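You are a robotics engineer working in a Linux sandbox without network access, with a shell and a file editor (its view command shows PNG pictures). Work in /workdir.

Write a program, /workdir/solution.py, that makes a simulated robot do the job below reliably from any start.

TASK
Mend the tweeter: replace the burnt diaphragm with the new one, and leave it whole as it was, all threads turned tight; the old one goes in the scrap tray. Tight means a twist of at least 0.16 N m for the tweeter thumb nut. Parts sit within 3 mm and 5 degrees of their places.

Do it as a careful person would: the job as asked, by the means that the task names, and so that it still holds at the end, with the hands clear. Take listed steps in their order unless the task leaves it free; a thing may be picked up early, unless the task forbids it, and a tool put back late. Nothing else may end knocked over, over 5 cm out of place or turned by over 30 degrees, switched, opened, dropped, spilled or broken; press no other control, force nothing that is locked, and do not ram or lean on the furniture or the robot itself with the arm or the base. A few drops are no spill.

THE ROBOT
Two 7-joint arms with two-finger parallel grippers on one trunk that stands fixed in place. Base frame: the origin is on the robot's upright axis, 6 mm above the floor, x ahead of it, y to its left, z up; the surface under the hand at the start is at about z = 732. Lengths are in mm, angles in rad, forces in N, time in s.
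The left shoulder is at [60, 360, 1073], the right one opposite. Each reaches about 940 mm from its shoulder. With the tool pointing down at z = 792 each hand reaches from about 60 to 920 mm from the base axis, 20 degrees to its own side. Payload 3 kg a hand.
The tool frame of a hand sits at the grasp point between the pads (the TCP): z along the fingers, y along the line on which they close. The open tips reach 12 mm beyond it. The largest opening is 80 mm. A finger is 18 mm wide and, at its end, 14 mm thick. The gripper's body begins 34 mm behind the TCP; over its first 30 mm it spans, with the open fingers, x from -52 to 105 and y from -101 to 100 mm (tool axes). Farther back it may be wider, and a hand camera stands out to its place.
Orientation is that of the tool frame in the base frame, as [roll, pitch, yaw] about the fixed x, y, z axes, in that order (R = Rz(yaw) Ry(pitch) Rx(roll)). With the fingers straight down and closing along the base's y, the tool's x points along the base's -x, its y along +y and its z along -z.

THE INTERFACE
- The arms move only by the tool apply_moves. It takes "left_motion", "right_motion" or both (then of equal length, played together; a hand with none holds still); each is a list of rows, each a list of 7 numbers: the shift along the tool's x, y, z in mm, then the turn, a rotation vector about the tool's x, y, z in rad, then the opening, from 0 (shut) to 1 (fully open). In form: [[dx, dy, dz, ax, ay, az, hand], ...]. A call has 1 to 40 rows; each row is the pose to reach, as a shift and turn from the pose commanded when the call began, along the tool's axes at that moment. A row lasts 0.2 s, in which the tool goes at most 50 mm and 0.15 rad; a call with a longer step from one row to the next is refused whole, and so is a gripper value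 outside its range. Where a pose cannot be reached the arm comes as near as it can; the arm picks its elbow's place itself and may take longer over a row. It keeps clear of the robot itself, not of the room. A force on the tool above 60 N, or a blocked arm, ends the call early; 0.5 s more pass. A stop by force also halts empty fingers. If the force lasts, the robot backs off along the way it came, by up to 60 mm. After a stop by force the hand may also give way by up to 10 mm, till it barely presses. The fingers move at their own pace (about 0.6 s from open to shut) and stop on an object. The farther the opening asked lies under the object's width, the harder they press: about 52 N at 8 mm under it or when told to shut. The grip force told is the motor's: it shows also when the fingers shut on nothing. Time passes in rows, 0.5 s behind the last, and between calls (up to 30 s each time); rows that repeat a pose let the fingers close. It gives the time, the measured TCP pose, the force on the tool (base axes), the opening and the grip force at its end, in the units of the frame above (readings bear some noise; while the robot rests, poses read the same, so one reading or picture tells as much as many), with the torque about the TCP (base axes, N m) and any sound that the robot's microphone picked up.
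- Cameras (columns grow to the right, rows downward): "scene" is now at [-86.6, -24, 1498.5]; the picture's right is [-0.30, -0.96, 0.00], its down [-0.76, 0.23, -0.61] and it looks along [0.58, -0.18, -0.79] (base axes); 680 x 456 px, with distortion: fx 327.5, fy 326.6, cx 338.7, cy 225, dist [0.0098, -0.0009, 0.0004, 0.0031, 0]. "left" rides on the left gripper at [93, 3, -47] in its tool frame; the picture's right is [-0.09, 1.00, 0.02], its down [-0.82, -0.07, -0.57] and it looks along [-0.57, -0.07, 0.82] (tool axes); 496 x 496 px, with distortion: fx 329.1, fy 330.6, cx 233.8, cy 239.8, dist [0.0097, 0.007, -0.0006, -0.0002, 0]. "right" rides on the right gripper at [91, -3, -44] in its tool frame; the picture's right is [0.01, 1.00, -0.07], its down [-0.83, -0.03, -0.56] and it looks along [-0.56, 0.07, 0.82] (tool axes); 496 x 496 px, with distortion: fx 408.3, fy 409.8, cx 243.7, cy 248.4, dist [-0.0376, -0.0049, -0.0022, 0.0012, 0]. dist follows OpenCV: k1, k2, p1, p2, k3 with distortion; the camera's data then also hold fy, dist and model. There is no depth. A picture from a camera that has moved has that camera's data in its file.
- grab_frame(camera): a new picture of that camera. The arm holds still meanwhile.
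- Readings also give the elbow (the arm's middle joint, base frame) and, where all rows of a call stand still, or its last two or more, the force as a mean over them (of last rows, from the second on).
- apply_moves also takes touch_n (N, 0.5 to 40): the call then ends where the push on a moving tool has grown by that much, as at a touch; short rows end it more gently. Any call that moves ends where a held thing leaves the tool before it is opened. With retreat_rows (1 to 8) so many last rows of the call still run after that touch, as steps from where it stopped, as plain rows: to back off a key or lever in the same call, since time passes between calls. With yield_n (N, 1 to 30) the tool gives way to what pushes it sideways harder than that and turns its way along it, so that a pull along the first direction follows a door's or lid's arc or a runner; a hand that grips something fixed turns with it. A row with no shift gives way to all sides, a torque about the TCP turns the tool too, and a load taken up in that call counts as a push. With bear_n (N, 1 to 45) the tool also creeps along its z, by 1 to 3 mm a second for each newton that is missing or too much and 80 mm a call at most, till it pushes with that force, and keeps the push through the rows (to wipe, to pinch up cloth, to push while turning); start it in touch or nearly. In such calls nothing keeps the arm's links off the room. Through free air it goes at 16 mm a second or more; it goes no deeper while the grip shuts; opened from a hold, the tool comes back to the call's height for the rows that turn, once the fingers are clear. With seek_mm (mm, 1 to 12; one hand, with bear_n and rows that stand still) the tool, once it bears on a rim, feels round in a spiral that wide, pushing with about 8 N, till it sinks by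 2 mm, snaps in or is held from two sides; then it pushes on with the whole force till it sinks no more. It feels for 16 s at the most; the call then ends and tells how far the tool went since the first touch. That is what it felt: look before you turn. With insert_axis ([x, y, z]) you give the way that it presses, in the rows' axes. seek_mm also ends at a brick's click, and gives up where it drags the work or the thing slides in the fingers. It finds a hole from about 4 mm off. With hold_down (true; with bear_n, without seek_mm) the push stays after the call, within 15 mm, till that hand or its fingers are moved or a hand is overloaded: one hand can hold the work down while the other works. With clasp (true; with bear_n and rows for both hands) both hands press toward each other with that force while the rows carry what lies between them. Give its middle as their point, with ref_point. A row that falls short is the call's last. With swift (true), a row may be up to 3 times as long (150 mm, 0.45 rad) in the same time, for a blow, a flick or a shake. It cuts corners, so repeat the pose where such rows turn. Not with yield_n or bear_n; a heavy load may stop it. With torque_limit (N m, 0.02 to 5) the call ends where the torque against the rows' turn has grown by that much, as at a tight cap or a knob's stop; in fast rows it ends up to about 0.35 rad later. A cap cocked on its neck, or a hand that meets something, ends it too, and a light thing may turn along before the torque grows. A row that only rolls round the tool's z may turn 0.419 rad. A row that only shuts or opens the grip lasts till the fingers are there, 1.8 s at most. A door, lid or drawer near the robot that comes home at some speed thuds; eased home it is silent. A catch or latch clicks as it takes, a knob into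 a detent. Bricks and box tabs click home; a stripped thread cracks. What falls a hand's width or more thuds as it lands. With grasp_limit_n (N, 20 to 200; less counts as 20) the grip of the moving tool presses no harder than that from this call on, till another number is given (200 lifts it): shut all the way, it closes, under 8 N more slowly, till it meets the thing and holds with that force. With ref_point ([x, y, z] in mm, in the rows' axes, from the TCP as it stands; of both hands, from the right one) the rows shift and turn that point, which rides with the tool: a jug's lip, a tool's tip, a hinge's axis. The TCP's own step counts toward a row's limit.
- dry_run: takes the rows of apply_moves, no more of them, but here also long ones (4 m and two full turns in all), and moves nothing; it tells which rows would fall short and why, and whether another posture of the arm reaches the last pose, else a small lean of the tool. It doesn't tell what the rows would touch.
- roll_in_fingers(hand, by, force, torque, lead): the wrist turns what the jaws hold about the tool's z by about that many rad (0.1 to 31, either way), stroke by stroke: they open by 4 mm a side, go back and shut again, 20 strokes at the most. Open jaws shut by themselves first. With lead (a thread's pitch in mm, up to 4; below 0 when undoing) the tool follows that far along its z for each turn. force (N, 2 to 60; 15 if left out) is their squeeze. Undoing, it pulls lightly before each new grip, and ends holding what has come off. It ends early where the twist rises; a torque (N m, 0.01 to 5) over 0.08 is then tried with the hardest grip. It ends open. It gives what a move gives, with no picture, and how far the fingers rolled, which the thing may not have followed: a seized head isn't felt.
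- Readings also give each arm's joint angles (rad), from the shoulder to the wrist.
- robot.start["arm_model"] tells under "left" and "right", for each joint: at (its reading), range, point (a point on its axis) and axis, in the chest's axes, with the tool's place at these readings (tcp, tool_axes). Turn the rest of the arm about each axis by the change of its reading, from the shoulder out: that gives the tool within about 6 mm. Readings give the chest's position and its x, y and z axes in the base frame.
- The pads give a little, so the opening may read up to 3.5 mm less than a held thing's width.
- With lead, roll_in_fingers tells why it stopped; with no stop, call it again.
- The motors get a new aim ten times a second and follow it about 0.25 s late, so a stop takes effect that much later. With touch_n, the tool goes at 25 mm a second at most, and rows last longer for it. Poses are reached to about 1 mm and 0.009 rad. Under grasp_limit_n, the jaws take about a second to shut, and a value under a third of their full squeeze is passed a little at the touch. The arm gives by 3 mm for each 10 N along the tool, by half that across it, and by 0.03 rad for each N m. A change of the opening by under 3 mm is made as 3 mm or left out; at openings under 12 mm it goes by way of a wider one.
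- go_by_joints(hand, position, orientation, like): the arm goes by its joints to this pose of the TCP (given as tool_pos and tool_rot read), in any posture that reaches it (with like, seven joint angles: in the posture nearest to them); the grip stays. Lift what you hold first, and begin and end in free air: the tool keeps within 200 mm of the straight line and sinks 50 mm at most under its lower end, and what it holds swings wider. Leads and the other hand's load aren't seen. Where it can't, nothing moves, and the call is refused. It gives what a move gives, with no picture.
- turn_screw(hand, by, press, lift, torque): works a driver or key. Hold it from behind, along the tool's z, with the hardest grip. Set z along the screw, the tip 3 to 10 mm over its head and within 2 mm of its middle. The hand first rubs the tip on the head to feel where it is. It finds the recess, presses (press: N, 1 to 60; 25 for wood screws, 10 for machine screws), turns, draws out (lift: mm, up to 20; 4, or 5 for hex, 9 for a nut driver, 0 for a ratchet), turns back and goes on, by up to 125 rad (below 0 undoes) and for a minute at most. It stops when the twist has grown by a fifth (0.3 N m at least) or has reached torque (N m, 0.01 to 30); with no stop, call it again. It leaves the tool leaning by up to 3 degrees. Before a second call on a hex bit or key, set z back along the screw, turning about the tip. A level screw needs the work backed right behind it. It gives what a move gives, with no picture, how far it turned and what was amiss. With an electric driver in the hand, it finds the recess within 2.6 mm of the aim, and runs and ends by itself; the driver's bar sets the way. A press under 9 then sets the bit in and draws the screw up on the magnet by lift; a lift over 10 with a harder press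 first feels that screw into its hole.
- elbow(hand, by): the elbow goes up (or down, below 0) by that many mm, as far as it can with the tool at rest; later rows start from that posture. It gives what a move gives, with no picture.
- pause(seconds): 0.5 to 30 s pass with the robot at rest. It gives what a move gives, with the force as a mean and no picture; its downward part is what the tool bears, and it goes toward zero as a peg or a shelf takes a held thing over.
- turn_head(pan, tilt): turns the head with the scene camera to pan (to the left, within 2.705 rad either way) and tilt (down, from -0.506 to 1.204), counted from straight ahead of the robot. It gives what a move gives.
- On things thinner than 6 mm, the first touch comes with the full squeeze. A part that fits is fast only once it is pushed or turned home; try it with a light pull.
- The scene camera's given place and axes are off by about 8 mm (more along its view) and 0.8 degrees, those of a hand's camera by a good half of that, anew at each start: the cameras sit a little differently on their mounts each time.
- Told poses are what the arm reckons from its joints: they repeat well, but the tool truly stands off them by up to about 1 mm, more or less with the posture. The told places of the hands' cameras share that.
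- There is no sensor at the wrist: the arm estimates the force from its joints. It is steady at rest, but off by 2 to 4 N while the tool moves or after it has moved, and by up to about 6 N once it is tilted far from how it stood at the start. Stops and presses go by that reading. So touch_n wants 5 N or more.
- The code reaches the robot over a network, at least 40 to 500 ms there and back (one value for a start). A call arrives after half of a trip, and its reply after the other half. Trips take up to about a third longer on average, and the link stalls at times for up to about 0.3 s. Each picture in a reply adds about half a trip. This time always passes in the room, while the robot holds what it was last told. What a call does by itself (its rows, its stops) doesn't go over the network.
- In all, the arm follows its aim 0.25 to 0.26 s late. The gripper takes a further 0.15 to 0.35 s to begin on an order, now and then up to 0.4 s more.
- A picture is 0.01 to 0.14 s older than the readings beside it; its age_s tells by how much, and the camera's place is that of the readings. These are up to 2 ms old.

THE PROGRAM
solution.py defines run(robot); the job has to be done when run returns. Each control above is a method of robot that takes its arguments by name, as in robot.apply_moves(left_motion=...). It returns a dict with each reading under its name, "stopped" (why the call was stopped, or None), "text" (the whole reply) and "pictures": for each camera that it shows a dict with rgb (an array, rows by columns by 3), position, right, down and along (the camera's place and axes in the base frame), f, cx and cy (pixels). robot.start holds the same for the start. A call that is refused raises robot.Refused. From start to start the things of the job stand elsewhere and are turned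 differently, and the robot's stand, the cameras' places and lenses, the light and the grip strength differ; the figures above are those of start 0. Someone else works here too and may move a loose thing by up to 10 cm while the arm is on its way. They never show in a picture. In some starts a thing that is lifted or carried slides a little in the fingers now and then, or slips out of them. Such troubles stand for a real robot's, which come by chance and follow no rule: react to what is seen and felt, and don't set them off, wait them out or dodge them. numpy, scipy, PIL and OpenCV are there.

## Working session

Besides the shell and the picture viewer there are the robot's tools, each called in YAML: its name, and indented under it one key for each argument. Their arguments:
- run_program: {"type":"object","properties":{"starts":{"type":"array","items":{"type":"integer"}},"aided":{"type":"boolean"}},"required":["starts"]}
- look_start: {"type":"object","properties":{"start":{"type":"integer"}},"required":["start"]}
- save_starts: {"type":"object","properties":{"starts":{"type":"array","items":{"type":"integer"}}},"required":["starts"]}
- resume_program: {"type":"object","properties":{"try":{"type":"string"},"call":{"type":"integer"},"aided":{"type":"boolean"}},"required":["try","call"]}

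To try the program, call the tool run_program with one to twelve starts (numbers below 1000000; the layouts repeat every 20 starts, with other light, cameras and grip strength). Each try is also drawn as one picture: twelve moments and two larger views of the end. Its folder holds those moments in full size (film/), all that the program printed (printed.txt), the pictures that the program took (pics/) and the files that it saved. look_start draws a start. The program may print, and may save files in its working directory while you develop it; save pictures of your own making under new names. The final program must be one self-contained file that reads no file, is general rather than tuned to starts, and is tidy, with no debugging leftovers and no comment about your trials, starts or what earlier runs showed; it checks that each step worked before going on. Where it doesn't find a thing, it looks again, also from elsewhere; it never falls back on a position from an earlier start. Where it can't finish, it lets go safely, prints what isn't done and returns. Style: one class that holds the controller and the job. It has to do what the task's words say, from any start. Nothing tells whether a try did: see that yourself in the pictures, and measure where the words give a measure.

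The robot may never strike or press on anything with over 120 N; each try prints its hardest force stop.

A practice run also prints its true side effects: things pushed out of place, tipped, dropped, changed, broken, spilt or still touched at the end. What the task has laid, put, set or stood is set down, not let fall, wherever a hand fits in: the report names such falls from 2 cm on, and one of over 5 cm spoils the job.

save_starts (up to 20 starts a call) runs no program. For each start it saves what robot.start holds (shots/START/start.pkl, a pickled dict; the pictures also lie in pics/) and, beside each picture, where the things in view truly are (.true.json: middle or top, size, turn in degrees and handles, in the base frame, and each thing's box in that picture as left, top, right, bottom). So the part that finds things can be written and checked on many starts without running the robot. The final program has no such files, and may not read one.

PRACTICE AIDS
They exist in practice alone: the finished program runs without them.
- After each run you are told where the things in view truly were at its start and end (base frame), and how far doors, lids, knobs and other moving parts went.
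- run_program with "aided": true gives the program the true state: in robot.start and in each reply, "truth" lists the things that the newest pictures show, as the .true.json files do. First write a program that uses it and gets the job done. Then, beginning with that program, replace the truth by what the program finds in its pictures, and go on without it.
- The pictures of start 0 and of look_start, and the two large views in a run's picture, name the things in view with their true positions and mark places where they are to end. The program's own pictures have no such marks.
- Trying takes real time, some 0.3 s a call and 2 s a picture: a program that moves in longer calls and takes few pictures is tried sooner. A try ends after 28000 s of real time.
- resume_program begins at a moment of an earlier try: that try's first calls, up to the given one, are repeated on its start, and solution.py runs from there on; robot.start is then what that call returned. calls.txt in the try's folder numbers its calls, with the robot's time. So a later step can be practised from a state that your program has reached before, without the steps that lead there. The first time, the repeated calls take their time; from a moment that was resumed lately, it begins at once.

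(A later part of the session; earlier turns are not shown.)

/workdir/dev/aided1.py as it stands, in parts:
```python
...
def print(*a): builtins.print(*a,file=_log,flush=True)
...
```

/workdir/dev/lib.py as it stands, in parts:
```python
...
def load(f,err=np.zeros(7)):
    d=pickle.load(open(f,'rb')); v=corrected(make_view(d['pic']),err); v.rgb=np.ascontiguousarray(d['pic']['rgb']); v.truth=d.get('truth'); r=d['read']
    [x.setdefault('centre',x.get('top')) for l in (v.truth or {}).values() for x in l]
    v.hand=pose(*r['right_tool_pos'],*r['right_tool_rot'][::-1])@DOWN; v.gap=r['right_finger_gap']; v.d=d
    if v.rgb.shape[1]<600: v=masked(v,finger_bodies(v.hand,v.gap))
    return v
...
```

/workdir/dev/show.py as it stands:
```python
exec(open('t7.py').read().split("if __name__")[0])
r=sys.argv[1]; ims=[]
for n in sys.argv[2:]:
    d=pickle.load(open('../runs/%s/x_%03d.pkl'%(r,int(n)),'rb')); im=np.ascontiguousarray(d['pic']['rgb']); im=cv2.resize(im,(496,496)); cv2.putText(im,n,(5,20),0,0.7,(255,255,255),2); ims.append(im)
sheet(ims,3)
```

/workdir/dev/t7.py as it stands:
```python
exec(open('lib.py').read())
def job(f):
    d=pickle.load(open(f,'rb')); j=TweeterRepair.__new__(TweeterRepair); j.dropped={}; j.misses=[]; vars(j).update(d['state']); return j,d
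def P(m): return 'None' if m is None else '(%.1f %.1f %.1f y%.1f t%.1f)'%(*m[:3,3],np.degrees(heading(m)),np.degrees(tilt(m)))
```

```bash
cd /workdir/dev && sed -n '1064,1155p' ../runs/023_start87/log.txt | grep -v "pic right" | sed 's/ey-.*j[0-9./-]*//' | cut -c1-150
```

```text
  > twist_firmly [second nut -1 6] -> {twist:-0.090 dragge:False} 
== reach [second nut 8 0.800] real 1374
    #529 t1001 4  (493.8 -173.3 902.0 y3.4 t0.8) F [-0.9, -2.1, 0.4] Mz -0.11 g 28.5 0.0   
    #530 t1003 0 {'J': 1} (494.2 -173.6 901.8 y3.3 t0.8) F [-1.8, -3.0, 0.7] Mz -0.03 g 28.5 0.1   
    #531 t1005 5  (494.1 -173.9 902.7 y41.9 t0.4) F [-0.9, 0.8, 0.3] Mz 0.0 g 28.5 0.1   
    #532 t1006 5  (494.2 -173.6 902.2 y79.9 t0.1) F [-0.1, -1.2, -0.8] Mz 0.18 g 28.5 0.0   
    #533 t1007 2  (493.8 -173.5 902.2 y95.2 t0.1) F [-0.6, -1.9, 0.7] Mz 0.1 g 28.5 0.1   
  > tw (518.8 -143.2 777.5 y45.2 t0.0) 0.99 cov(0.0 0.2 0.0)0.96 fir(-0.0 0.0 0.7)0.96 sec(-0.0 -0.0 0.7)0.98
    #535 t1009 1  (489.2 -173.0 903.0 y91.0 t0.2) F [-0.2, -0.4, 1.7] Mz 0.09 g 28.5 0.0   
    #536 t1010 3  (489.2 -173.0 847.2 y91.1 t0.1) F [-1.9, -1.1, -0.2] Mz 0.12 g 28.5 0.1   
  > tw (518.6 -142.7 777.5 y45.4 t0.0) 0.98 cov(-0.1 0.2 0.0)0.89 fir(-0.0 0.0 0.4)1.00 sec(0.0 -0.0 1.0)0.93
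    #538 t1014 13 {'touch_n': 8} (489.4 -172.8 811.9 y91.1 t0.1) F [-0.5, -1.4, -1.7] Mz 0.02 g 28.5 0.1   
    #539 t1016 3 {'grasp_limit_n': 45} (489.0 -172.8 813.0 y91.0 t0.1) F [-1.4, -0.8, -1.7] Mz 0.1 g 19.2 37.1   
    #540 t1017 3  (489.1 -172.6 812.4 y91.1 t0.2) F [-13.2, -7.0, 33.7] Mz 0.15 g 19.2 37.8   
        TRUE nut[548 -112 784 y142 t0] [490 -173 784 y-43 t0]
    #541 t1018 5  (489.2 -172.6 812.3 y75.8 t0.3) F [-14.0, -8.4, 35.4] Mz -0.04 g 19.2 37.3   
        TRUE new[519 -142 778 y157 t0] nut[549 -112 784 y142 t0] [490 -173 784 y-58 t0]
  > tw (518.8 -142.7 777.5 y45.5 t0.0) 0.95 cov(-0.0 0.2 0.0)0.91 sec(0.0 -0.0 1.0)0.96
  > watch_nut [second nut] -> 0.004 RISE 0.98
    #543 t1021 5  (489.4 -172.5 812.2 y60.6 t0.2) F [-13.2, -8.3, 35.9] Mz 0.03 g 19.2 38.0   
        TRUE nut[549 -112 784 y142 t0] [490 -173 784 y-73 t0]
  > tw (518.7 -143.0 777.5 y45.6 t0.0) 0.95 cov(-0.0 0.2 0.0)0.89 sec(0.0 -0.0 0.9)0.96
  > watch_nut [second nut] -> 0.002 RISE 0.85
    #545 t1024 5  (489.6 -172.5 812.2 y45.3 t0.5) F [-10.0, -6.1, 35.0] Mz 0.17 g 19.2 37.6   
        TRUE nut[549 -112 784 y142 t0] [490 -173 784 y-89 t0]
  > tw (519.4 -142.9 777.5 y45.6 t0.0) 0.97 cov(-0.0 0.3 0.0)0.90 sec(0.0 -0.0 0.8)0.97
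  > watch_nut [second nut] -> 0.001 RISE 0.82
    #547 t1026 5  (489.6 -172.7 807.3 y30.4 t0.4) F [-5.7, -4.4, 22.9] Mz 0.43 g 19.2 37.8   
        TRUE cov[519 -142 778 y-135 t0] nut[549 -112 784 y142 t0] [490 -173 784 y-104 t0]
  > tw (519.1 -143.0 777.5 y45.6 t0.0) 0.93 cov(0.1 0.3 0.0)0.93 sec(0.0 -0.0 0.8)0.96
  > watch_nut [second nut] -> -0.000 RISE 0.83
    #549 t1029 3  (488.9 -173.0 812.3 y30.0 t0.1) F [-0.2, -1.9, 0.3] Mz -0.04 g 28.1 0.0   
        TRUE mag[518 -143 744 y-136 t0] cov[518 -143 778 y-137 t0] new[518 -143 778 y155 t0] nut[549 -114 784 y140 t0] [488 -172 784 y-106 t0]
  > twist_firmly [second nut -1 6] -> {twist:0.470 dragge:False} 
    #550 t1032 5 {'grasp_limit_n': 45} (489.3 -173.0 813.2 y91.2 t0.1) F [-1.4, -1.1, -0.1] Mz 0.02 g 19.2 37.7   
        TRUE mag[520 -143 744 y-135 t0] cov[520 -143 778 y-136 t0] new[519 -143 778 y156 t0] nut[550 -113 784 y141 t0] [490 -173 784 y-105 t0]
    #551 t1034 3  (489.3 -172.9 812.2 y91.2 t0.1) F [-12.1, -6.2, 32.4] Mz 0.04 g 19.2 38.3   
    #552 t1035 5  (489.3 -172.9 812.0 y76.0 t0.4) F [-12.9, -5.2, 33.1] Mz 0.13 g 19.2 38.3   
        TRUE nut[550 -113 784 y141 t0] [490 -173 784 y-120 t0]
  > tw (519.5 -142.9 777.5 y44.5 t0.0) 0.92 cov(-0.0 0.2 0.0)0.89 sec(0.0 -0.0 0.8)0.93
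  > watch_nut [second nut] -> -0.019 RISE 0.80
    #554 t1038 5  (489.5 -172.8 812.0 y60.6 t0.3) F [-12.6, -7.0, 33.1] Mz 0.2 g 19.2 37.9   
        TRUE cov[520 -143 778 y-135 t0] nut[550 -113 784 y141 t0] [490 -173 784 y-135 t0]
  > tw (519.8 -143.1 777.5 y44.6 t0.0) 0.96 cov(-0.1 0.2 0.0)0.96 sec(0.0 -0.0 0.7)0.99
  > watch_nut [second nut] -> 0.002 RISE 0.68
    #556 t1040 3  (489.6 -173.1 813.2 y60.6 t0.1) F [-2.2, -1.9, -0.4] Mz 0.03 g 28.1 0.0   
        TRUE new[520 -143 778 y156 t0] nut[550 -113 784 y141 t0] [490 -173 784 y-136 t0]
  > twist_firmly [second nut -1 2] -> {twist:0.170 dragge:False} 
    #557 t1044 4 {'grasp_limit_n': 45} (489.9 -172.6 811.9 y90.5 t0.1) F [-2.5, -1.3, 0.8] Mz 0.01 g 19.2 37.7   
        TRUE new[520 -143 778 y157 t0] nut[550 -113 784 y141 t0] [491 -173 784 y-135 t0]
    #558 t1045 3  (490.0 -172.6 811.8 y90.4 t0.6) F [-14.6, -6.9, 35.5] Mz 0.0 g 19.2 38.6   
    #559 t1046 5  (489.9 -172.3 810.4 y75.7 t0.9) F [-13.2, -5.8, 31.8] Mz 0.09 g 19.2 38.8   
        TRUE nut[550 -113 784 y141 t0] [491 -173 784 y-149 t0]
  > tw (520.2 -142.8 777.5 y44.8 t0.0) 0.91 cov(-0.0 0.2 0.0)0.93 sec(0.0 -0.0 0.8)0.94
  > watch_nut [second nut] -> 0.002 RISE 0.77
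    #561 t1049 5  (490.2 -172.2 810.4 y60.6 t0.9) F [-11.3, -4.5, 31.0] Mz 0.34 g 19.2 38.3   
        TRUE mag[521 -143 744 y-135 t0] nut[550 -113 784 y141 t0] [491 -173 784 y-164 t0]
  > tw (520.2 -142.9 777.5 y44.9 t0.0) 0.93 cov(-0.1 0.2 0.0)0.93 sec(0.0 -0.0 0.6)0.97
  > watch_nut [second nut] -> 0.002 RISE 0.62
    #563 t1052 3  (489.3 -173.1 812.5 y60.0 t0.2) F [-0.3, -1.0, 0.3] Mz 0.21 g 28.5 0.1   
        TRUE mag[520 -143 744 y-135 t0] cov[520 -143 778 y-136 t0] new[519 -143 778 y156 t0] nut[550 -114 784 y141 t0] [490 -173 784 y-165 t0]
  > twist_firmly [second nut -1 2] -> {twist:0.130 dragge:False} 
    #564 t1054 4 {'grasp_limit_n': 45} (490.0 -172.1 811.3 y90.7 t0.3) F [-3.1, -0.2, 1.6] Mz 0.08 g 19.6 37.8   
        TRUE cov[520 -143 778 y-135 t0] new[520 -143 778 y157 t0] nut[550 -113 784 y141 t0] [491 -173 784 y-165 t0]
    #565 t1056 3  (490.1 -172.0 810.5 y90.6 t0.2) F [-15.2, -6.1, 33.8] Mz 0.29 g 19.6 38.3   
    #566 t1057 5  (490.4 -172.0 810.4 y75.5 t0.8) F [-13.0, -7.2, 32.4] Mz 0.12 g 19.2 38.1   
        TRUE nut[550 -113 784 y141 t0] [491 -173 784 y-180 t0]
  > tw (520.4 -143.2 777.5 y44.8 t0.0) 0.93 cov(-0.0 0.2 0.0)0.92 sec(0.0 -0.0 0.6)0.93
  > watch_nut [second nut] -> -0.001 RISE 0.64
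    #568 t1060 5  (490.9 -172.1 810.3 y60.6 t1.0) F [-12.2, -5.4, 32.6] Mz 0.14 g 19.2 38.0   
        TRUE mag[521 -143 744 y-135 t0] nut[550 -113 784 y141 t0] [491 -173 784 y166 t0]
  > tw (520.3 -143.4 777.5 y45.0 t0.0) 0.96 cov(-0.0 0.2 0.0)0.92 sec(0.0 -0.0 0.5)1.00
  > watch_nut [second nut] -> 0.003 RISE 0.52
    #570 t1062 5  (491.4 -171.7 806.4 y51.9 t0.3) F [-2.2, -1.1, -0.6] Mz 0.23 g 20.0 41.1  stopped in row 5 (right hand): the force on the tool passe
        TRUE nut[550 -113 784 y141 t0] [491 -173 784 y157 t0]
!! SETBACK the arm was stopped in row 5 (right hand): the force on the tool passed its limit at 60 N (the readings are from after the stop); the comma
    #571 t1063 2  (491.4 -171.7 806.4 y51.9 t0.3) F [-1.4, -1.6, -1.6] Mz 0.24 g 28.9 0.0   ['stops so far: 1, the hardest at 60 N']
    #572 t1065 5  (491.2 -172.4 902.6 y51.9 t0.4) F [0.1, -0.8, 2.0] Mz -0.02 g 28.9 0.0   ['stops so far: 1, the hardest at 60 N']
== screw_on [second nut] real 1538
== reach [second nut 8 0.800] real 1538
```

```bash
cd /workdir/dev && sed -n '826,900p' ../runs/023_start87/log.txt | grep -v "pic right" | sed 's/ey-.*j[0-9./-]*//' | cut -c1-150
```

```text
    #419 t794 6 {'grasp_limit_n': 45} (553.5 -113.6 812.2 y88.1 t0.4) F [-1.1, -1.0, 1.3] Mz 0.05 g 19.2 37.9   
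        TRUE mag[523 -142 744 y-138 t0] cov[523 -142 778 y-139 t0] new[522 -142 778 y152 t0] nut[554 -114 784 y-167 t0] [650 -169 744 y-107 t0]
    #420 t795 3  (553.6 -113.5 811.8 y88.2 t0.5) F [-9.3, -5.6, 22.9] Mz 0.08 g 19.2 38.2   
    #421 t796 5  (553.8 -113.4 811.7 y72.5 t0.4) F [-10.9, -6.1, 23.2] Mz 0.13 g 19.2 38.2   
        TRUE nut[554 -114 784 y177 t0] [650 -169 744 y-107 t0]
  > tw (522.3 -142.0 777.5 y41.3 t0.0) 0.81 cov(0.1 -0.0 0.0)0.86 fir(0.0 -0.0 0.9)0.98
  > watch_nut [first nut] -> -0.018 RISE 0.92
    #423 t799 5  (554.0 -113.6 811.6 y57.5 t0.5) F [-9.6, -6.1, 24.8] Mz 0.18 g 19.2 38.0   
        TRUE nut[555 -114 784 y162 t0] [650 -169 744 y-107 t0]
  > tw (522.6 -141.8 777.5 y41.1 t0.0) 0.87 cov(0.1 -0.0 0.0)0.84 fir(0.0 0.0 0.9)0.98
  > watch_nut [first nut] -> -0.002 RISE 0.87
    #425 t801 5  (554.6 -113.1 811.8 y42.5 t0.8) F [-4.5, -3.6, 19.9] Mz 0.26 g 19.2 37.7   
        TRUE mag[523 -140 744 y-140 t0] cov[523 -140 778 y-141 t0] new[522 -140 778 y150 t0] nut[555 -113 784 y148 t0] [650 -169 744 y-107 t0]
  > tw (522.6 -140.5 777.5 y39.4 t0.0) 0.87 cov(-0.2 0.0 0.0)0.87 fir(0.0 0.0 0.8)1.00
  > watch_nut [first nut] -> -0.030 RISE 0.76
    #427 t804 3  (553.6 -113.7 811.8 y42.3 t0.2) F [-1.8, -1.9, 2.0] Mz -0.01 g 28.1 0.1   
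  > twist_firmly [first nut -1 6] -> {twist:0.270 dragge:False} 
== reach [cover] real 1045
    #428 t806 5  (553.9 -114.1 902.8 y42.3 t0.2) F [-0.5, -0.2, -0.4] Mz 0.05 g 28.1 0.1   
    #429 t807 2  (522.6 -139.6 902.4 y39.5 t0.2) F [-0.5, -1.6, 0.1] Mz 0.22 g 28.1 0.0   
  > tw (522.2 -141.0 777.5 y39.6 t0.0) 0.92 cov(0.0 0.2 0.0)0.91 fir(0.0 0.0 0.9)0.93
    #431 t808 1  (522.4 -140.8 902.3 y39.5 t0.1) F [-0.5, -2.0, 0.3] Mz 0.12 g 47.4 0.0   
    #432 t810 3  (521.8 -141.3 848.6 y39.4 t0.1) F [-0.6, -1.7, 0.7] Mz 0.1 g 47.4 0.0   
  > tw (522.4 -140.7 777.5 y39.6 t0.0) 0.87 cov(0.0 0.2 0.0)0.88 fir(-0.0 0.0 0.6)0.98
    #434 t813 13 {'touch_n': 8} (522.5 -141.7 813.5 y39.4 t0.4) F [-0.1, -1.5, 0.3] Mz 0.0 g 47.4 0.0   
    #435 t815 2 {'grasp_limit_n': 45} (522.3 -141.5 813.5 y39.5 t0.4) F [0.7, -2.6, 1.3] Mz -0.03 g 32.9 42.0   
        TRUE mag[523 -141 744 y-140 t0] cov[523 -141 778 y-141 t0] new[523 -141 778 y150 t0] nut[556 -114 784 y148 t0] [650 -169 744 y-107 t0]
    #436 t816 3  (522.6 -145.8 813.6 y57.2 t0.3) F [-0.2, 0.6, 2.0] Mz 0.06 g 32.9 41.5   
        TRUE mag[524 -145 744 y-123 t0] cov[524 -145 778 y-124 t0] new[523 -145 778 y167 t0] nut[547 -110 784 y165 t0] [650 -169 744 y-107 t0]
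    #437 t817 2  (522.5 -145.9 813.6 y57.2 t0.4) F [-1.3, -1.7, 1.5] Mz 0.14 g 41.8 0.1   
        TRUE cov[523 -145 778 y-124 t0]
== reach [first nut 8 0.800] real 1059
    #438 t819 5  (522.5 -145.7 902.6 y57.2 t0.4) F [-0.5, -1.6, 0.5] Mz 0.12 g 41.8 0.1   
    #439 t821 5  (541.5 -115.9 902.5 y95.6 t0.3) F [-0.9, -1.1, 0.9] Mz -0.06 g 41.8 0.1   
    #440 t821 1  (545.4 -109.1 902.5 y102.9 t0.3) F [-1.7, -2.8, 0.3] Mz 0.18 g 41.8 0.1   
  > tw (522.9 -145.6 777.5 y56.5 t0.0) 0.96 cov(0.0 0.3 0.0)0.83 fir(0.0 0.0 1.4)0.96
    #442 t823 1  (545.9 -111.0 902.3 y102.5 t0.0) F [-0.7, -1.8, 0.6] Mz 0.05 g 27.8 0.0   
    #443 t824 3  (546.4 -110.7 848.3 y102.3 t0.1) F [-1.6, -1.7, 0.0] Mz 0.07 g 27.8 0.0   
  > tw (522.8 -145.2 777.5 y56.5 t0.0) 0.80 cov(0.0 0.2 0.0)0.83 fir(0.0 -0.0 1.1)1.00
    #445 t828 13 {'touch_n': 8} (546.0 -110.4 813.0 y102.0 t0.1) F [-1.4, -2.0, -0.2] Mz 0.18 g 27.8 0.0   
    #446 t830 3 {'grasp_limit_n': 45} (546.0 -110.2 813.2 y102.5 t0.1) F [-1.8, -1.4, 0.4] Mz 0.17 g 19.6 38.9   
        TRUE mag[523 -145 744 y-123 t0] cov[523 -145 778 y-123 t0] nut[546 -110 784 y165 t0] [650 -169 744 y-107 t0]
    #447 t832 3  (545.9 -109.9 811.9 y102.5 t0.1) F [-9.7, -5.2, 20.3] Mz 0.13 g 19.6 38.3   
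    #448 t833 5  (546.5 -109.7 811.6 y87.5 t0.3) F [-8.0, -2.6, 21.1] Mz 0.24 g 19.2 36.8   
        TRUE mag[523 -144 744 y-124 t0] cov[523 -144 778 y-125 t0] new[523 -144 778 y166 t0] nut[547 -109 784 y162 t0] [650 -169 744 y-107 t0]
  > tw (522.8 -144.0 777.5 y55.1 t0.0) 0.81 cov(0.2 0.0 0.0)0.89 fir(0.0 -0.0 0.8)0.96
  > watch_nut [first nut] -> -0.024 RISE 0.85
    #450 t836 5  (547.2 -109.1 811.6 y72.4 t0.6) F [-3.8, -1.0, 18.6] Mz 0.42 g 19.2 36.4   
        TRUE mag[523 -143 744 y-126 t0] cov[523 -143 778 y-126 t0] new[523 -143 778 y164 t0] nut[548 -109 784 y151 t0] [650 -169 744 y-107 t0]
  > tw (522.9 -143.2 777.5 y54.4 t0.0) 0.92 cov(-0.0 0.1 0.0)0.60 fir(0.0 -0.0 0.7)0.86
  > watch_nut [first nut] -> -0.011 RISE 0.71
    #452 t838 3  (545.8 -110.2 812.6 y72.1 t0.1) F [-0.3, -0.2, 0.8] Mz 0.01 g 28.5 0.1   
        TRUE mag[522 -144 744 y-126 t0] cov[522 -144 778 y-126 t0] new[521 -144 778 y164 t0] nut[547 -110 784 y151 t0] [650 -169 744 y-107 t0]
  > twist_firmly [first nut -1 2] -> {twist:0.410 dragge:False} 
    #453 t841 4 {'grasp_limit_n': 45} (546.9 -109.6 812.8 y100.1 t0.1) F [-0.3, -0.3, 1.5] Mz 0.18 g 19.2 36.8   
        TRUE mag[522 -144 744 y-127 t0] cov[522 -144 778 y-127 t0] new[522 -144 778 y164 t0] nut[547 -110 784 y150 t0] [650 -169 744 y-107 t0]
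    #454 t842 3  (547.3 -109.4 811.7 y100.3 t0.2) F [-8.2, -5.0, 21.2] Mz 0.3 g 19.2 37.5   
        TRUE mag[522 -143 744 y-127 t0] cov[522 -143 778 y-128 t0] new[522 -143 778 y163 t0] nut[548 -110 784 y150 t0] [650 -169 744 y-107 t0]
    #455 t844 5  (549.3 -108.5 811.6 y85.2 t0.7) F [-2.2, -0.5, 17.1] Mz 0.18 g 19.6 39.3   
        TRUE mag[522 -140 744 y-132 t0] cov[522 -140 778 y-132 t0] new[521 -140 778 y159 t0] nut[550 -109 784 y144 t0] [650 -169 744 y-107 t0]
  > tw (521.3 -140.2 777.5 y47.8 t0.0) 0.89 cov(0.0 0.0 0.0)0.89 fir(0.0 -0.0 0.8)0.98
  > watch_nut [first nut] -> -0.116 RISE 0.75
    #457 t847 3  (546.5 -109.3 812.7 y84.9 t0.1) F [-2.0, -1.2, 0.8] Mz -0.05 g 28.9 0.0   
        TRUE mag[520 -142 744 y-132 t0] cov[520 -142 778 y-132 t0] new[519 -142 778 y159 t0] nut[548 -110 784 y144 t0] [650 -169 744 y-107 t0]
  > twist_firmly [first nut -1 2] -> {twist:0.230 dragge:True} 
```

```bash
cd /workdir/dev && cat tw.py | head -40; cat > tw2.py <<'E'
import sys,glob,re,pickle,os,numpy as np
rows=[]
for d in sorted(sum([glob.glob('/workdir/runs/%s_*'%a) for a in sys.argv[1:]],[])):
    L=open(d+'/log.txt').read().split('\n')
    for i,l in enumerate(L):
        m=re.match(r'  > twist_firmly \[(\w+) nut (-?1) (\d)\] -> .twist:(\S+) dragge:(\w+)',l)
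        if not m: continue
        k=i
        while 'grasp_limit_n' not in L[k]: k-=1
        calls=[];pics=[]
        for x in L[k:i]:
            c=re.match(r'\s+#(\d+) t\d+ \d+ .*?\((\S+) (\S+) (\S+) y(\S+) t(\S+)\) F \[(.*?)\] Mz (\S+) g (\S+) (\S+)',x)
            if c: calls.append((int(c[1]),float(c[4]),[float(v) for v in c[7].split(',')],float(c[8]),float(c[10])))
            c=re.match(r'\s+#(\d+) pic',x)
            if c: pics.append(int(c[1]))
        if len(calls)<4: continue
        tw=float(m[4])
        if m[2]=='-1' and (tw>0.2 or m[5]=='True' or m[3]=='2'):
            print(d[-11:],m[1][:3],m[3],'#%d'%calls[0][0],'grip %.0f'%calls[1][4],'Fz %.0f>%.0f'%(calls[1][2][2],calls[-2][2][2]),'sink %.1f'%(calls[1][1]-calls[-2][1]),'n',len(calls)-3,'tw %.2f'%tw,'T'*(m[5]=='True'))
E
python tw2.py 023 | awk '{printf "%s | ", $0; if (NR%2==0) print ""}' | sed 's/023_start//g'
```

```text
import sys,re,glob
# per firm twist: readings, and how far the nut lagged behind the fingers
for d in sorted(glob.glob('/workdir/runs/%s*'%sys.argv[1])):
    mag=nut=None; rows=[]; out=[]
    for l in open(d+'/log.txt'):
        m=re.match(r'\s+#(\d+) t(\d+) (\d+) (\{.*?\})? ?\((\S+) (\S+) (\S+) y(\S+) t\S+ F \[(.*?)\] Mz (\S+) g (\S+) (\S+)',l)
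        if m:
            if m.group(4) and 'grasp' in m.group(4): rows=[]
            rows.append([m.groups(),mag,nut])
        if 'TRUE' in l:
            m=re.search(r'mag\[(\S+) (\S+) \S+ y(\S+)',l)
            if m: mag=list(map(int,m.groups()))
            m=re.search(r'nut((\[[^]]*\] ?)+)',l)
            if m: nut=[list(map(int,x)) for x in re.findall(r'\[(\S+) (\S+) \S+ y(\S+)',m.group(1))]
            if rows: rows[-1][1:3]=mag,nut
        if l.startswith('== screw_on'): out.append('\n   ')
        m=re.search(r'twist_firmly \[\w+ nut -1 .*-> \[(\S+) (\S+)\]',l)
        if m:
            ang=lambda r:min(r[2],key=lambda n:abs(n[0]-float(r[0][4]))+abs(n[1]-float(r[0][5])))[2]
            w=lambda a:(a+180)%360-180
            h=w(float(rows[0][0][7])-float(rows[-1][0][7])); n=w(ang(rows[0])-ang(rows[-1]))
            out.append('%.0f/%.0f:%.2f'%(n,h,float(m.group(1))))
    if out: print(d[-7:],*out)
81 fir 6 #467 grip 37 Fz 16>14 sink 0.6 n 6 tw 0.45  | 81 fir 2 #482 grip 36 Fz 15>9 sink 0.7 n 2 tw 0.35  | 
81 fir 2 #489 grip 36 Fz 15>13 sink 0.1 n 2 tw 0.23  | 81 sec 6 #634 grip 36 Fz 15>16 sink 0.1 n 6 tw 0.32  | 
81 sec 2 #649 grip 36 Fz 17>13 sink 0.1 n 2 tw 0.31  | 81 sec 2 #656 grip 37 Fz 16>15 sink 0.4 n 2 tw 0.41  | 
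85 fir 6 #418 grip 38 Fz 20>18 sink 0.0 n 6 tw 0.27  | 85 fir 2 #433 grip 37 Fz 18>19 sink 0.1 n 2 tw 0.39  | 
85 fir 2 #440 grip 38 Fz 19>18 sink 0.4 n 2 tw 0.25  | 85 sec 6 #571 grip 37 Fz 23>19 sink 0.1 n 6 tw 0.24  | 
85 sec 2 #586 grip 38 Fz 22>20 sink 0.2 n 2 tw 0.27  | 85 sec 2 #593 grip 37 Fz 23>23 sink 0.1 n 2 tw 0.16  | 
87 fir 6 #419 grip 38 Fz 23>20 sink 0.0 n 3 tw 0.27  | 87 fir 2 #446 grip 38 Fz 20>19 sink 0.3 n 2 tw 0.41  | 
87 fir 2 #453 grip 38 Fz 21>17 sink 0.1 n 1 tw 0.23 T | 87 sec 6 #539 grip 38 Fz 34>23 sink 5.1 n 4 tw 0.47  | 
87 sec 2 #550 grip 38 Fz 32>33 sink 0.2 n 2 tw 0.17  | 87 sec 2 #557 grip 39 Fz 36>31 sink 1.4 n 2 tw 0.13  | 
87 sec 6 #625 grip 37 Fz 35>32 sink 1.0 n 1 tw 0.41  | 87 sec 6 #658 grip 38 Fz 30>28 sink 0.1 n 1 tw 0.35  | 
87 sec 2 #663 grip 38 Fz 33>32 sink 1.2 n 1 tw 0.36  | 87 sec 2 #668 grip 38 Fz 34>32 sink 0.5 n 1 tw 0.14  | 
88 fir 6 #432 grip 37 Fz 17>18 sink 0.9 n 3 tw 0.26  | 88 fir 2 #441 grip 38 Fz 19>15 sink -0.2 n 1 tw 0.17 T | 
88 fir 2 #465 grip 38 Fz 25>25 sink 0.9 n 2 tw 0.20 T | 88 fir 6 #472 grip 38 Fz 23>20 sink 1.2 n 2 tw 0.42 T | 
88 fir 2 #497 grip 38 Fz 24>23 sink 1.0 n 2 tw 0.38 T | 88 fir 2 #504 grip 38 Fz 25>17 sink 2.1 n 2 tw 0.23 T | 
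88 sec 6 #647 grip 38 Fz 24>21 sink 0.5 n 2 tw 0.39 T | 88 sec 2 #654 grip 37 Fz 23>20 sink 0.5 n 1 tw 0.23 T | 
88 sec 2 #678 grip 37 Fz 24>22 sink 0.5 n 1 tw 0.21 T | 90 fir 6 #451 grip 36 Fz 19>21 sink 0.0 n 2 tw 0.06 T | 
90 fir 2 #458 grip 36 Fz 24>24 sink 0.3 n 2 tw 0.02  | 90 fir 2 #465 grip 36 Fz 26>26 sink 0.5 n 2 tw 0.14  | 
90 fir 6 #517 grip 36 Fz 24>22 sink 1.5 n 6 tw 0.36  | 90 fir 2 #532 grip 36 Fz 25>22 sink 2.3 n 1 tw 0.36  | 
90 fir 2 #537 grip 36 Fz 24>20 sink 2.5 n 1 tw 0.06  | 90 sec 6 #648 grip 36 Fz 26>24 sink 1.6 n 5 tw 0.29  | 
90 sec 2 #661 grip 36 Fz 27>23 sink 2.9 n 2 tw 0.35  | 90 sec 2 #668 grip 36 Fz 27>22 sink 2.9 n 1 tw 0.26  | 
93 fir 6 #429 grip 47 Fz 25>23 sink 0.7 n 1 tw 0.23  | 93 fir 2 #434 grip 47 Fz 22>22 sink 0.5 n 1 tw 0.48  | 
93 fir 2 #439 grip 47 Fz 21>21 sink 1.2 n 1 tw 0.51  | 93 sec 6 #579 grip 47 Fz 24>27 sink 0.5 n 6 tw 0.25  | 
93 sec 2 #594 grip 47 Fz 25>26 sink 0.1 n 1 tw 0.35  | 93 sec 2 #599 grip 47 Fz 25>22 sink 0.2 n 1 tw 0.39  | 
95 fir 6 #487 grip 37 Fz 15>15 sink 1.6 n 6 tw 0.21  | 95 fir 2 #502 grip 36 Fz 14>14 sink 0.6 n 2 tw -0.06  | 
95 fir 2 #509 grip 36 Fz 15>15 sink 0.8 n 2 tw -0.07  | 95 fir 6 #531 grip 36 Fz 17>15 sink 1.7 n 4 tw 0.34  | 
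95 fir 2 #542 grip 37 Fz 14>13 sink 1.3 n 1 tw 0.36  | 95 fir 2 #547 grip 36 Fz 17>13 sink 1.2 n 1 tw 0.29  | 
95 sec 6 #644 grip 36 Fz 19>18 sink 1.2 n 4 tw 0.22  | 95 sec 2 #655 grip 37 Fz 19>16 sink 0.8 n 1 tw 0.31  | 
95 sec 2 #660 grip 36 Fz 19>17 sink 0.5 n 1 tw 0.20  | 96 fir 6 #503 grip 42 Fz 18>18 sink 0.7 n 2 tw 0.34  | 
96 fir 2 #510 grip 42 Fz 16>15 sink 0.9 n 1 tw 0.24  | 96 fir 2 #515 grip 42 Fz 18>15 sink 1.2 n 1 tw 0.40  | 
96 sec 6 #644 grip 43 Fz 19>15 sink 1.2 n 4 tw 0.40  | 96 sec 2 #655 grip 43 Fz 20>16 sink 1.1 n 2 tw 0.51  | 
96 sec 2 #662 grip 42 Fz 19>17 sink 1.0 n 2 tw 0.47  | 
```

```bash
cd /workdir/dev && sed -n '36,95p' ../runs/023_start99/log.txt | sed 's/ey-.*j[0-9./-]*//' | cut -c1-150; python show.py 023_start99 36 38 40
```

```text
== unscrew [first nut] real 55
== reach [first nut 8 -0.800] real 55
    #27 t45 2  (670.3 23.7 901.9 y74.4 t0.0) F [0.9, 0.8, -1.8] Mz -0.06 g 80.1 0.1   
    #28 t47 5  (679.5 76.7 903.2 y35.6 t0.2) F [0.7, 1.0, 0.3] Mz -0.15 g 80.1 0.0   
    #29 t49 3  (685.5 107.4 903.8 y12.7 t0.3) F [1.2, -0.1, -0.5] Mz -0.17 g 80.1 0.1   
    #30 pic right
  > tw (662.2 70.7 777.0 y58.2 t0.0) 1.00 cov(0.1 -0.1 0.0)0.88 fir(0.1 0.0 1.5)0.92 sec(-0.1 0.0 0.9)0.93
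    #31 t52 1  (685.7 108.4 901.8 y12.2 t0.3) F [1.2, 1.4, -1.8] Mz -0.1 g 29.6 0.0   
    #32 t53 3  (686.3 107.9 848.6 y12.2 t0.4) F [1.9, 0.8, -1.5] Mz -0.15 g 29.6 0.0   
    #33 pic right
  > tw (662.1 70.6 777.0 y58.4 t0.0) 0.93 cov(0.0 -0.2 0.0)0.82 fir(0.1 0.0 2.2)0.90 sec(-0.0 0.0 1.2)0.77
    #34 t57 13 {'touch_n': 8} (685.9 108.6 815.0 y12.7 t0.3) F [1.0, 1.8, -0.6] Mz -0.01 g 29.6 0.1   
    #35 t60 3 {'grasp_limit_n': 45} (685.4 108.2 814.6 y12.2 t0.2) F [2.5, 0.8, -1.6] Mz -0.03 g 20.8 32.9   
    #36 t61 3  (685.4 108.3 814.6 y12.1 t0.3) F [-5.6, -5.4, 14.4] Mz -0.02 g 20.8 32.8   
    #37 t63 5  (685.6 108.1 814.6 y27.1 t0.2) F [-5.3, -8.2, 16.7] Mz -0.07 g 20.8 32.6   
        TRUE nut[686 109 783 y-60 t0] [639 33 782 y-122 t0]
    #38 pic right
  > tw (662.0 70.7 777.0 y58.3 t0.0) 0.97 cov(0.1 0.1 0.0)0.92 fir(0.0 0.0 4.0)0.81 sec(-0.0 0.0 0.4)0.50
  > watch_nut [first nut] -> 0.002 RISE 4.01
    #39 t66 5  (685.5 108.1 814.7 y42.4 t0.2) F [-7.6, -7.5, 18.5] Mz -0.04 g 20.8 33.3   
        TRUE nut[686 109 783 y-44 t0] [639 33 782 y-122 t0]
    #40 pic right
  > tw (662.0 70.8 777.0 y58.3 t0.0) 0.91 cov(-0.1 -0.0 0.0)0.74 fir(0.0 -0.0 17.8)0.30 sec(0.0 0.0 0.9)0.69
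  > watch_nut [first nut] -> -0.000 RISE 17.80
    #41 t70 3  (684.7 109.0 813.6 y42.9 t0.2) F [1.3, 1.7, 0.4] Mz 0.05 g 29.9 0.1   
  > twist_firmly [first nut 1 2] -> {twist:0.090 dragge:False} 
== reach [first nut 8 -0.800] real 96
    #42 t71 5  (684.5 108.8 902.1 y42.9 t0.2) F [1.4, 0.4, -1.2] Mz -0.08 g 29.9 0.0   
    #43 t73 4  (685.9 108.2 902.4 y11.9 t0.3) F [0.6, 1.1, 0.3] Mz -0.01 g 29.9 0.0   
    #44 pic right
  > tw (662.3 70.9 777.0 y58.0 t0.0) 0.94 cov(0.2 -0.1 0.0)0.88 fir(-0.0 -0.0 17.1)0.38 sec(-0.0 0.0 1.2)0.93
!! SETBACK the first nut is not in its place
== take_off [first nut] real 99
== take [first nut] real 99
== reach [first nut] real 99
== hunt [first nut] real 99
    #45 t75 3  (648.7 69.6 946.2 y7.2 t0.1) F [1.4, 2.5, -0.1] Mz -0.02 g 79.8 0.2   
    #46 pic right
    #47 t77 5  (655.0 63.6 946.7 y45.6 t0.1) F [0.8, 1.6, 0.6] Mz -0.03 g 79.8 0.1   
    #48 t79 4  (660.4 57.6 947.8 y75.8 t0.2) F [-1.2, 2.0, -1.6] Mz -0.14 g 79.8 0.0   
    #49 pic right
    #50 t81 5  (669.3 61.3 947.0 y113.9 t0.2) F [0.9, 0.3, 0.4] Mz -0.05 g 79.8 0.1   
    #51 t83 4  (676.4 64.1 946.3 y144.7 t0.1) F [1.6, 0.7, -0.7] Mz -0.12 g 79.8 0.1   
    #52 pic right
  > inspect [first nut] -> True (array([662.33,  70.86]), '(685.5 108.4 783.7 y-33.0 t0.3)')
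    #53 t88 5  (681.0 87.7 924.7 y107.9 t0.5) F [0.7, 0.5, 0.2] Mz -0.03 g 79.8 0.2   
    #54 t90 5  (686.3 110.1 902.4 y71.3 t0.4) F [-0.5, 1.7, -0.1] Mz -0.2 g 79.8 0.1   
    #55 pic right
  > see_loose [first nut] -> (685.8 108.7 783.7 y-33.0 t0.3) 
    #56 t92 3  (686.4 114.5 902.8 y71.9 t6.6) F [0.5, 0.7, 0.4] Mz 0.0 g 35.6 0.1   ['right hand out of reach, approached as far as the arm can: row 2
    #57 t94 3  (686.7 114.3 901.7 y71.9 t6.6) F [1.2, 0.7, 0.2] Mz -0.05 g 35.6 0.1   ['right hand out of reach, approached as far as the arm can: row
    #58 pic right
  > see_loose [first nut] -> (685.8 108.8 783.7 y-33.0 t0.3) 
    #59 t95 30 {'touch_n': 8} (685.7 113.6 898.5 y71.9 t7.1) F [1.4, 0.4, 0.3] Mz 0.0 g 35.6 0.1   ['right hand out of reach, approached as far as the
    #60 t97 2 {'grasp_limit_n': 40} (685.7 113.6 898.5 y71.9 t7.1) F [1.3, 0.4, 0.3] Mz 0.0 g 0.0 25.3   
!! SETBACK the fingers did not get hold of the first nut
    #61 t98 2  (685.7 113.6 898.5 y71.9 t7.1) F [1.2, 0.4, 0.3] Mz 0.0 g 9.9 0.1   
== take_off [first nut] real 117
== take [first nut] real 117
== reach [first nut] real 117Traceback (most recent call last):
  File "/workdir/dev/show.py", line 4, in <module>
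    d=pickle.load(open('../runs/%s/x_%03d.pkl'%(r,int(n)),'rb')); im=np.ascontiguousarray(d['pic']['rgb']); im=cv2.resize(im,(496,496)); cv2.putText(im,n,(5,20),0,0.7,(255,255,255),2); ims.append(im)
                  ~~~~^^^^^^^^^^^^^^^^^^^^^^^^^^^^^^^^^^^^^^^^^
FileNotFoundError: [Errno 2] No such file or directory: '../runs/023_start99/x_036.pkl'
```

```bash
cd /workdir/dev && python show.py 023_start99 33 38 40
```

```text
(no output)
```

View /workdir/pics/a.png

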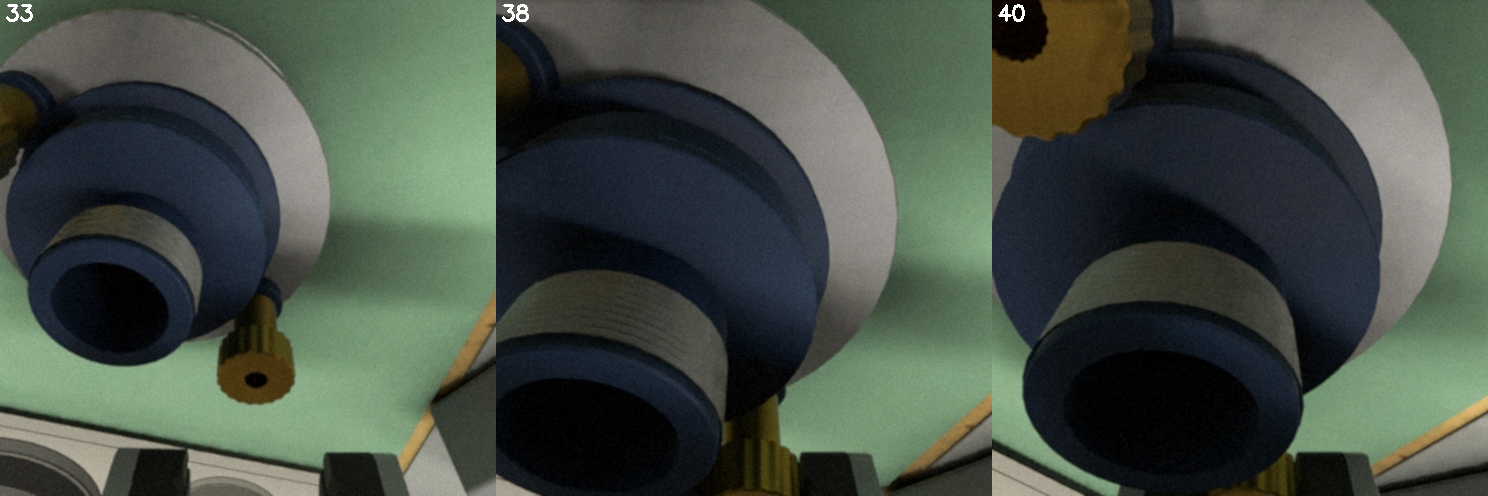

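```bash
cd /workdir/dev && grep -m1 "out of reach" ../runs/023_start99/log.txt | cut -c100-600; sed -n '190,243p' ../runs/023_start99/log.txt | sed 's/ey-.*j[0-9./-]*//' | grep -v "pic right" | cut -c1-150
```

```text
 ['right hand out of reach, approached as far as the arm can: row 2 (row 2: the arm is stretched; short by 4.0 mm and 0.07 rad)']
    #139 t213 5  (703.2 107.3 945.6 y45.7 t0.4) F [0.3, 1.9, 0.3] Mz -0.02 g 80.1 0.1   
    #140 t215 4  (709.0 101.8 946.8 y76.4 t0.4) F [1.2, 0.9, 0.0] Mz -0.03 g 80.1 0.2   
    #142 t218 5  (716.0 102.9 946.3 y114.4 t0.4) F [0.5, 2.1, -1.0] Mz -0.12 g 80.1 0.1   
    #143 t219 4  (716.5 103.7 946.1 y118.3 t0.4) F [0.7, 1.9, -0.3] Mz 0.04 g 80.1 0.0   ['right hand out of reach, approached as far as the arm can: 
  > inspect [first nut] -> True (array([712., 116.]), '(685.8 108.5 784.0 y-31.4 t0.1)')
    #145 t225 5  (710.5 103.5 937.2 y79.1 t0.3) F [-0.4, 1.2, 0.0] Mz -0.03 g 80.1 0.1   
    #146 t227 5  (704.7 104.0 929.4 y40.2 t0.3) F [0.1, 0.6, -0.8] Mz -0.02 g 80.1 0.1   
    #147 t229 5  (699.3 104.2 921.4 y1.5 t0.2) F [0.9, 1.5, 0.8] Mz -0.17 g 80.1 0.1   
    #148 t230 5  (693.7 104.8 913.1 y-37.3 t0.1) F [1.2, 2.0, -1.4] Mz -0.12 g 80.1 0.0   
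    #149 t232 5  (688.0 104.6 905.6 y-76.1 t0.1) F [1.5, 0.4, -1.2] Mz -0.08 g 80.1 0.1   
    #150 t234 2  (685.6 104.4 902.0 y-91.6 t0.1) F [1.0, 0.4, 1.7] Mz -0.06 g 80.1 0.1   
  > see_loose [first nut] -> (686.1 108.5 784.0 y-31.4 t0.1) 
    #152 t236 3  (685.8 92.3 901.8 y-91.4 t22.1) F [1.5, 1.7, -0.3] Mz -0.07 g 34.6 0.1   
    #153 t237 3  (686.1 91.8 849.1 y-91.5 t22.6) F [0.2, 2.1, -2.5] Mz -0.03 g 34.6 0.2   
  > see_loose [first nut] -> (686.4 107.9 784.0 y-31.4 t0.1) 
    #155 t241 13 {'touch_n': 8} (685.6 104.7 815.9 y-91.4 t22.5) F [0.9, 1.5, -0.9] Mz 0.0 g 34.6 0.1   
    #156 t243 2 {'grasp_limit_n': 40} (685.8 104.6 815.9 y-91.4 t22.5) F [1.3, 1.1, -1.0] Mz -0.03 g 20.5 33.1   
        TRUE nut[686 109 783 y-45 t0] [639 33 782 y-122 t0]
    #158 t246 7  (684.3 102.6 827.2 y-91.4 t22.3) F [-1.0, -1.9, -21.1] Mz -0.22 g 20.8 33.5   
        TRUE mag[663 74 738 y-121 t7] cov[662 70 774 y-121 t7] nut[685 108 793 y-46 t7] [640 32 781 y-121 t7]
    #159 t247 3  (685.4 104.9 881.2 y-91.6 t22.2) F [-1.0, 1.5, -21.9] Mz -0.18 g 20.3 33.2   
        TRUE mag[685 103 755 y-93 t42] cov[684 83 782 y-93 t42] nut[686 117 843 y-39 t42] [682 51 786 y-93 t42]
  > lift [first nut] -> None {name:first nut gap:20.500 scale:1.086 pose:(8.6 0.2 -30.5 y62.0 t22.6)}
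== park [] real 224
    #160 t249 5  (650.8 108.7 881.0 y-57.1 t18.1) F [0.5, -0.2, -22.3] Mz -0.14 g 20.3 33.2   
        TRUE mag[653 104 756 y-58 t39] cov[664 88 785 y-58 t39] nut[645 118 842 y-5 t39] [681 60 788 y-58 t39]
    #161 t251 5  (615.9 112.5 882.1 y-22.9 t13.7) F [0.5, 0.8, -20.5] Mz -0.05 g 20.3 33.4   
        TRUE mag[621 110 757 y-23 t39] cov[639 103 785 y-23 t39] nut[607 116 843 y29 t39] [669 90 789 y-23 t39]
    #162 t253 5  (581.2 115.8 880.7 y11.6 t9.4) F [1.0, 0.0, -20.6] Mz -0.19 g 20.3 33.8   
        TRUE mag[587 118 755 y13 t39] cov[606 122 783 y13 t39] nut[572 114 841 y64 t39] [638 129 787 y13 t39]
    #163 t255 5  (546.6 119.5 880.4 y46.2 t5.0) F [1.5, 0.3, -18.9] Mz -0.19 g 20.3 33.3   
        TRUE mag[551 126 754 y47 t38] cov[564 139 783 y47 t38] nut[540 113 840 y98 t38] [587 164 787 y47 t38]
    #164 t257 5  (511.7 123.1 880.2 y80.3 t0.7) F [2.3, 2.8, -22.8] Mz 0.03 g 20.3 33.0   
        TRUE mag[512 132 754 y82 t38] cov[515 150 783 y82 t38] nut[510 115 840 y132 t38] [520 184 787 y82 t38]
    #165 t258 1  (505.0 123.7 879.5 y87.2 t0.2) F [0.9, 1.0, -20.8] Mz -0.03 g 20.3 32.7   
        TRUE mag[504 133 753 y90 t38] cov[505 152 782 y90 t38] nut[505 116 839 y138 t38] [505 186 787 y90 t38]
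        TRUE mag[505 133 754 y88 t38] cov[505 152 782 y88 t38] nut[504 116 839 y139 t38] [507 186 786 y88 t38]
  > see_held [] -> None {name:first nut gap:20.500 scale:1.086 pose:(22.1 0.0 -43.1 y61.7 t21.0)}
== set_down [(503.8 114.6 790.2 y87.3 t20.6)] real 255
    #167 t261 3  (503.9 115.1 877.5 y87.6 t20.6) F [1.0, 1.4, -18.2] Mz -0.08 g 20.0 33.0   
        TRUE mag[504 112 748 y87 t46] cov[505 134 773 y87 t46] nut[503 103 838 y143 t46] [506 163 776 y87 t46]
    #168 t262 3  (511.8 117.0 867.4 y86.6 t20.2) F [2.5, -9.0, 43.2] Mz -0.05 g 20.3 32.8   
        TRUE mag[508 112 736 y93 t47] cov[510 135 761 y93 t47] nut[511 104 829 y144 t48] [508 164 766 y93 t47]
    #169 t264 24 {'touch_n': 8} (513.5 116.6 865.1 y86.6 t20.3) F [1.3, 0.7, -20.1] Mz -0.03 g 20.3 32.8  stopped in row 4 TOUCH's lin ["stopped in ro
        TRUE mag[515 112 741 y86 t45] cov[515 134 767 y86 t45] nut[513 102 832 y141 t45] [518 164 771 y86 t45]
!! SETBACK something is in the way of the first nut
    #170 t264 1  (513.1 117.9 878.0 y86.6 t20.4) F [0.9, 1.4, -19.7] Mz -0.1 g 20.3 32.4   
        TRUE mag[513 114 755 y88 t45] cov[514 136 781 y88 t45] nut[513 103 845 y141 t45] [515 166 784 y88 t45]
```

View /workdir/runs/023_start85/film.png

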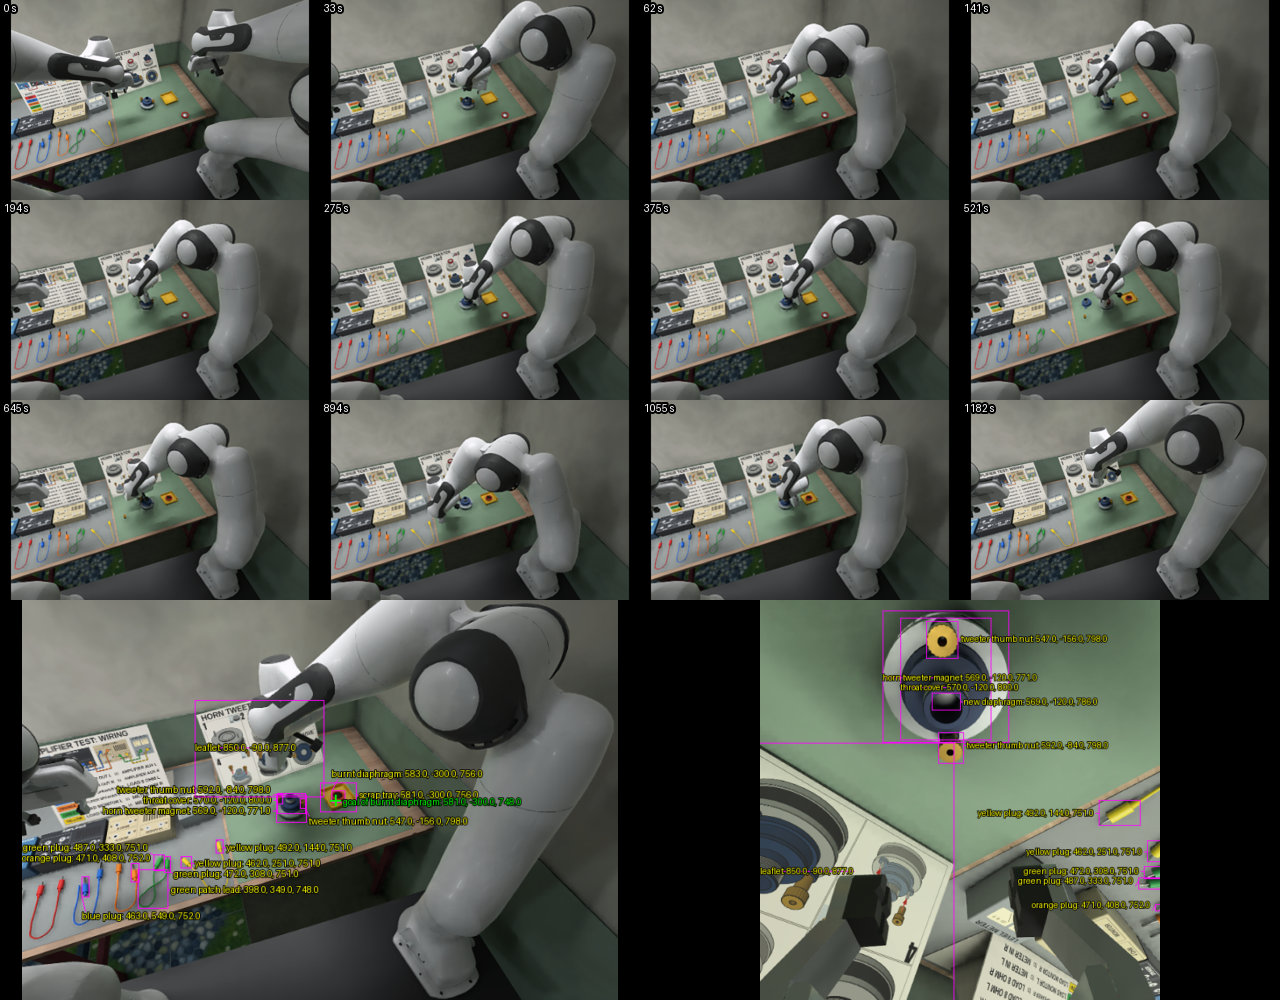

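```bash
cd /workdir; ls runs/023_start85/film; cat runs/023_start85/printed.txt | cut -c1-600; python - <<'E'
import json,glob
f=sorted(glob.glob('/workdir/shots/0/pics/*scene*.true.json'))[0]
t=json.load(open(f)); t=t if isinstance(t,list) else t.get('things',t)
for x in t:
    if any(k in x['name'] for k in ('tweeter','cover','diaph','tray')): print(x)
E
```

```text
00_0s.png
01_33s.png
02_62s.png
03_141s.png
04_194s.png
05_275s.png
06_375s.png
07_521s.png
08_645s.png
09_894s.png
10_1055s.png
11_1182s.png
The tweeter is mended.
{'name': 'horn tweeter magnet', 'centre': [576.0, -28.0, 760.0], 'size': [113.0, 113.0, 57.0], 'yaw': -132.0, 'tilt': 0, 'foot_top_z': [732.0, 789.0], 'box': [258, 195, 297, 231]}
{'name': 'throat cover', 'centre': [576.0, -28.0, 792.0], 'size': [112.0, 80.0, 47.0], 'yaw': -132.0, 'tilt': 0, 'foot_top_z': [768.0, 816.0], 'box': [260, 194, 294, 219]}
{'name': 'new diaphragm', 'centre': [364.0, -278.0, 740.0], 'size': [55.0, 55.0, 16.0], 'yaw': 142.0, 'tilt': 0, 'foot_top_z': [731.0, 748.0], 'box': [371, 241, 390, 259]}
{'name': 'tweeter thumb nut', 'centre': [607.0, 6.0, 791.0], 'size': [23.0, 23.0, 31.0], 'yaw': -151.0, 'tilt': 0, 'foot_top_z': [776.0, 806.0], 'box': [257, 193, 265, 205]}
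{'name': 'tweeter thumb nut', 'centre': [546.0, -63.0, 791.0], 'size': [23.0, 23.0, 31.0], 'yaw': -149.0, 'tilt': 0, 'foot_top_z': [776.0, 806.0], 'box': [285, 202, 293, 214]}
{'name': 'burnt diaphragm', 'centre': [576.0, -28.0, 777.0], 'size': [55.0, 55.0, 16.0], 'yaw': -132.0, 'tilt': 0, 'foot_top_z': [768.0, 785.0]}
{'name': 'scrap tray', 'centre': [510.0, -276.0, 743.0], 'size': [113.0, 113.0, 23.0], 'yaw': 33.0, 'tilt': 0, 'foot_top_z': [731.0, 755.0], 'box': [337, 191, 387, 232]}
```

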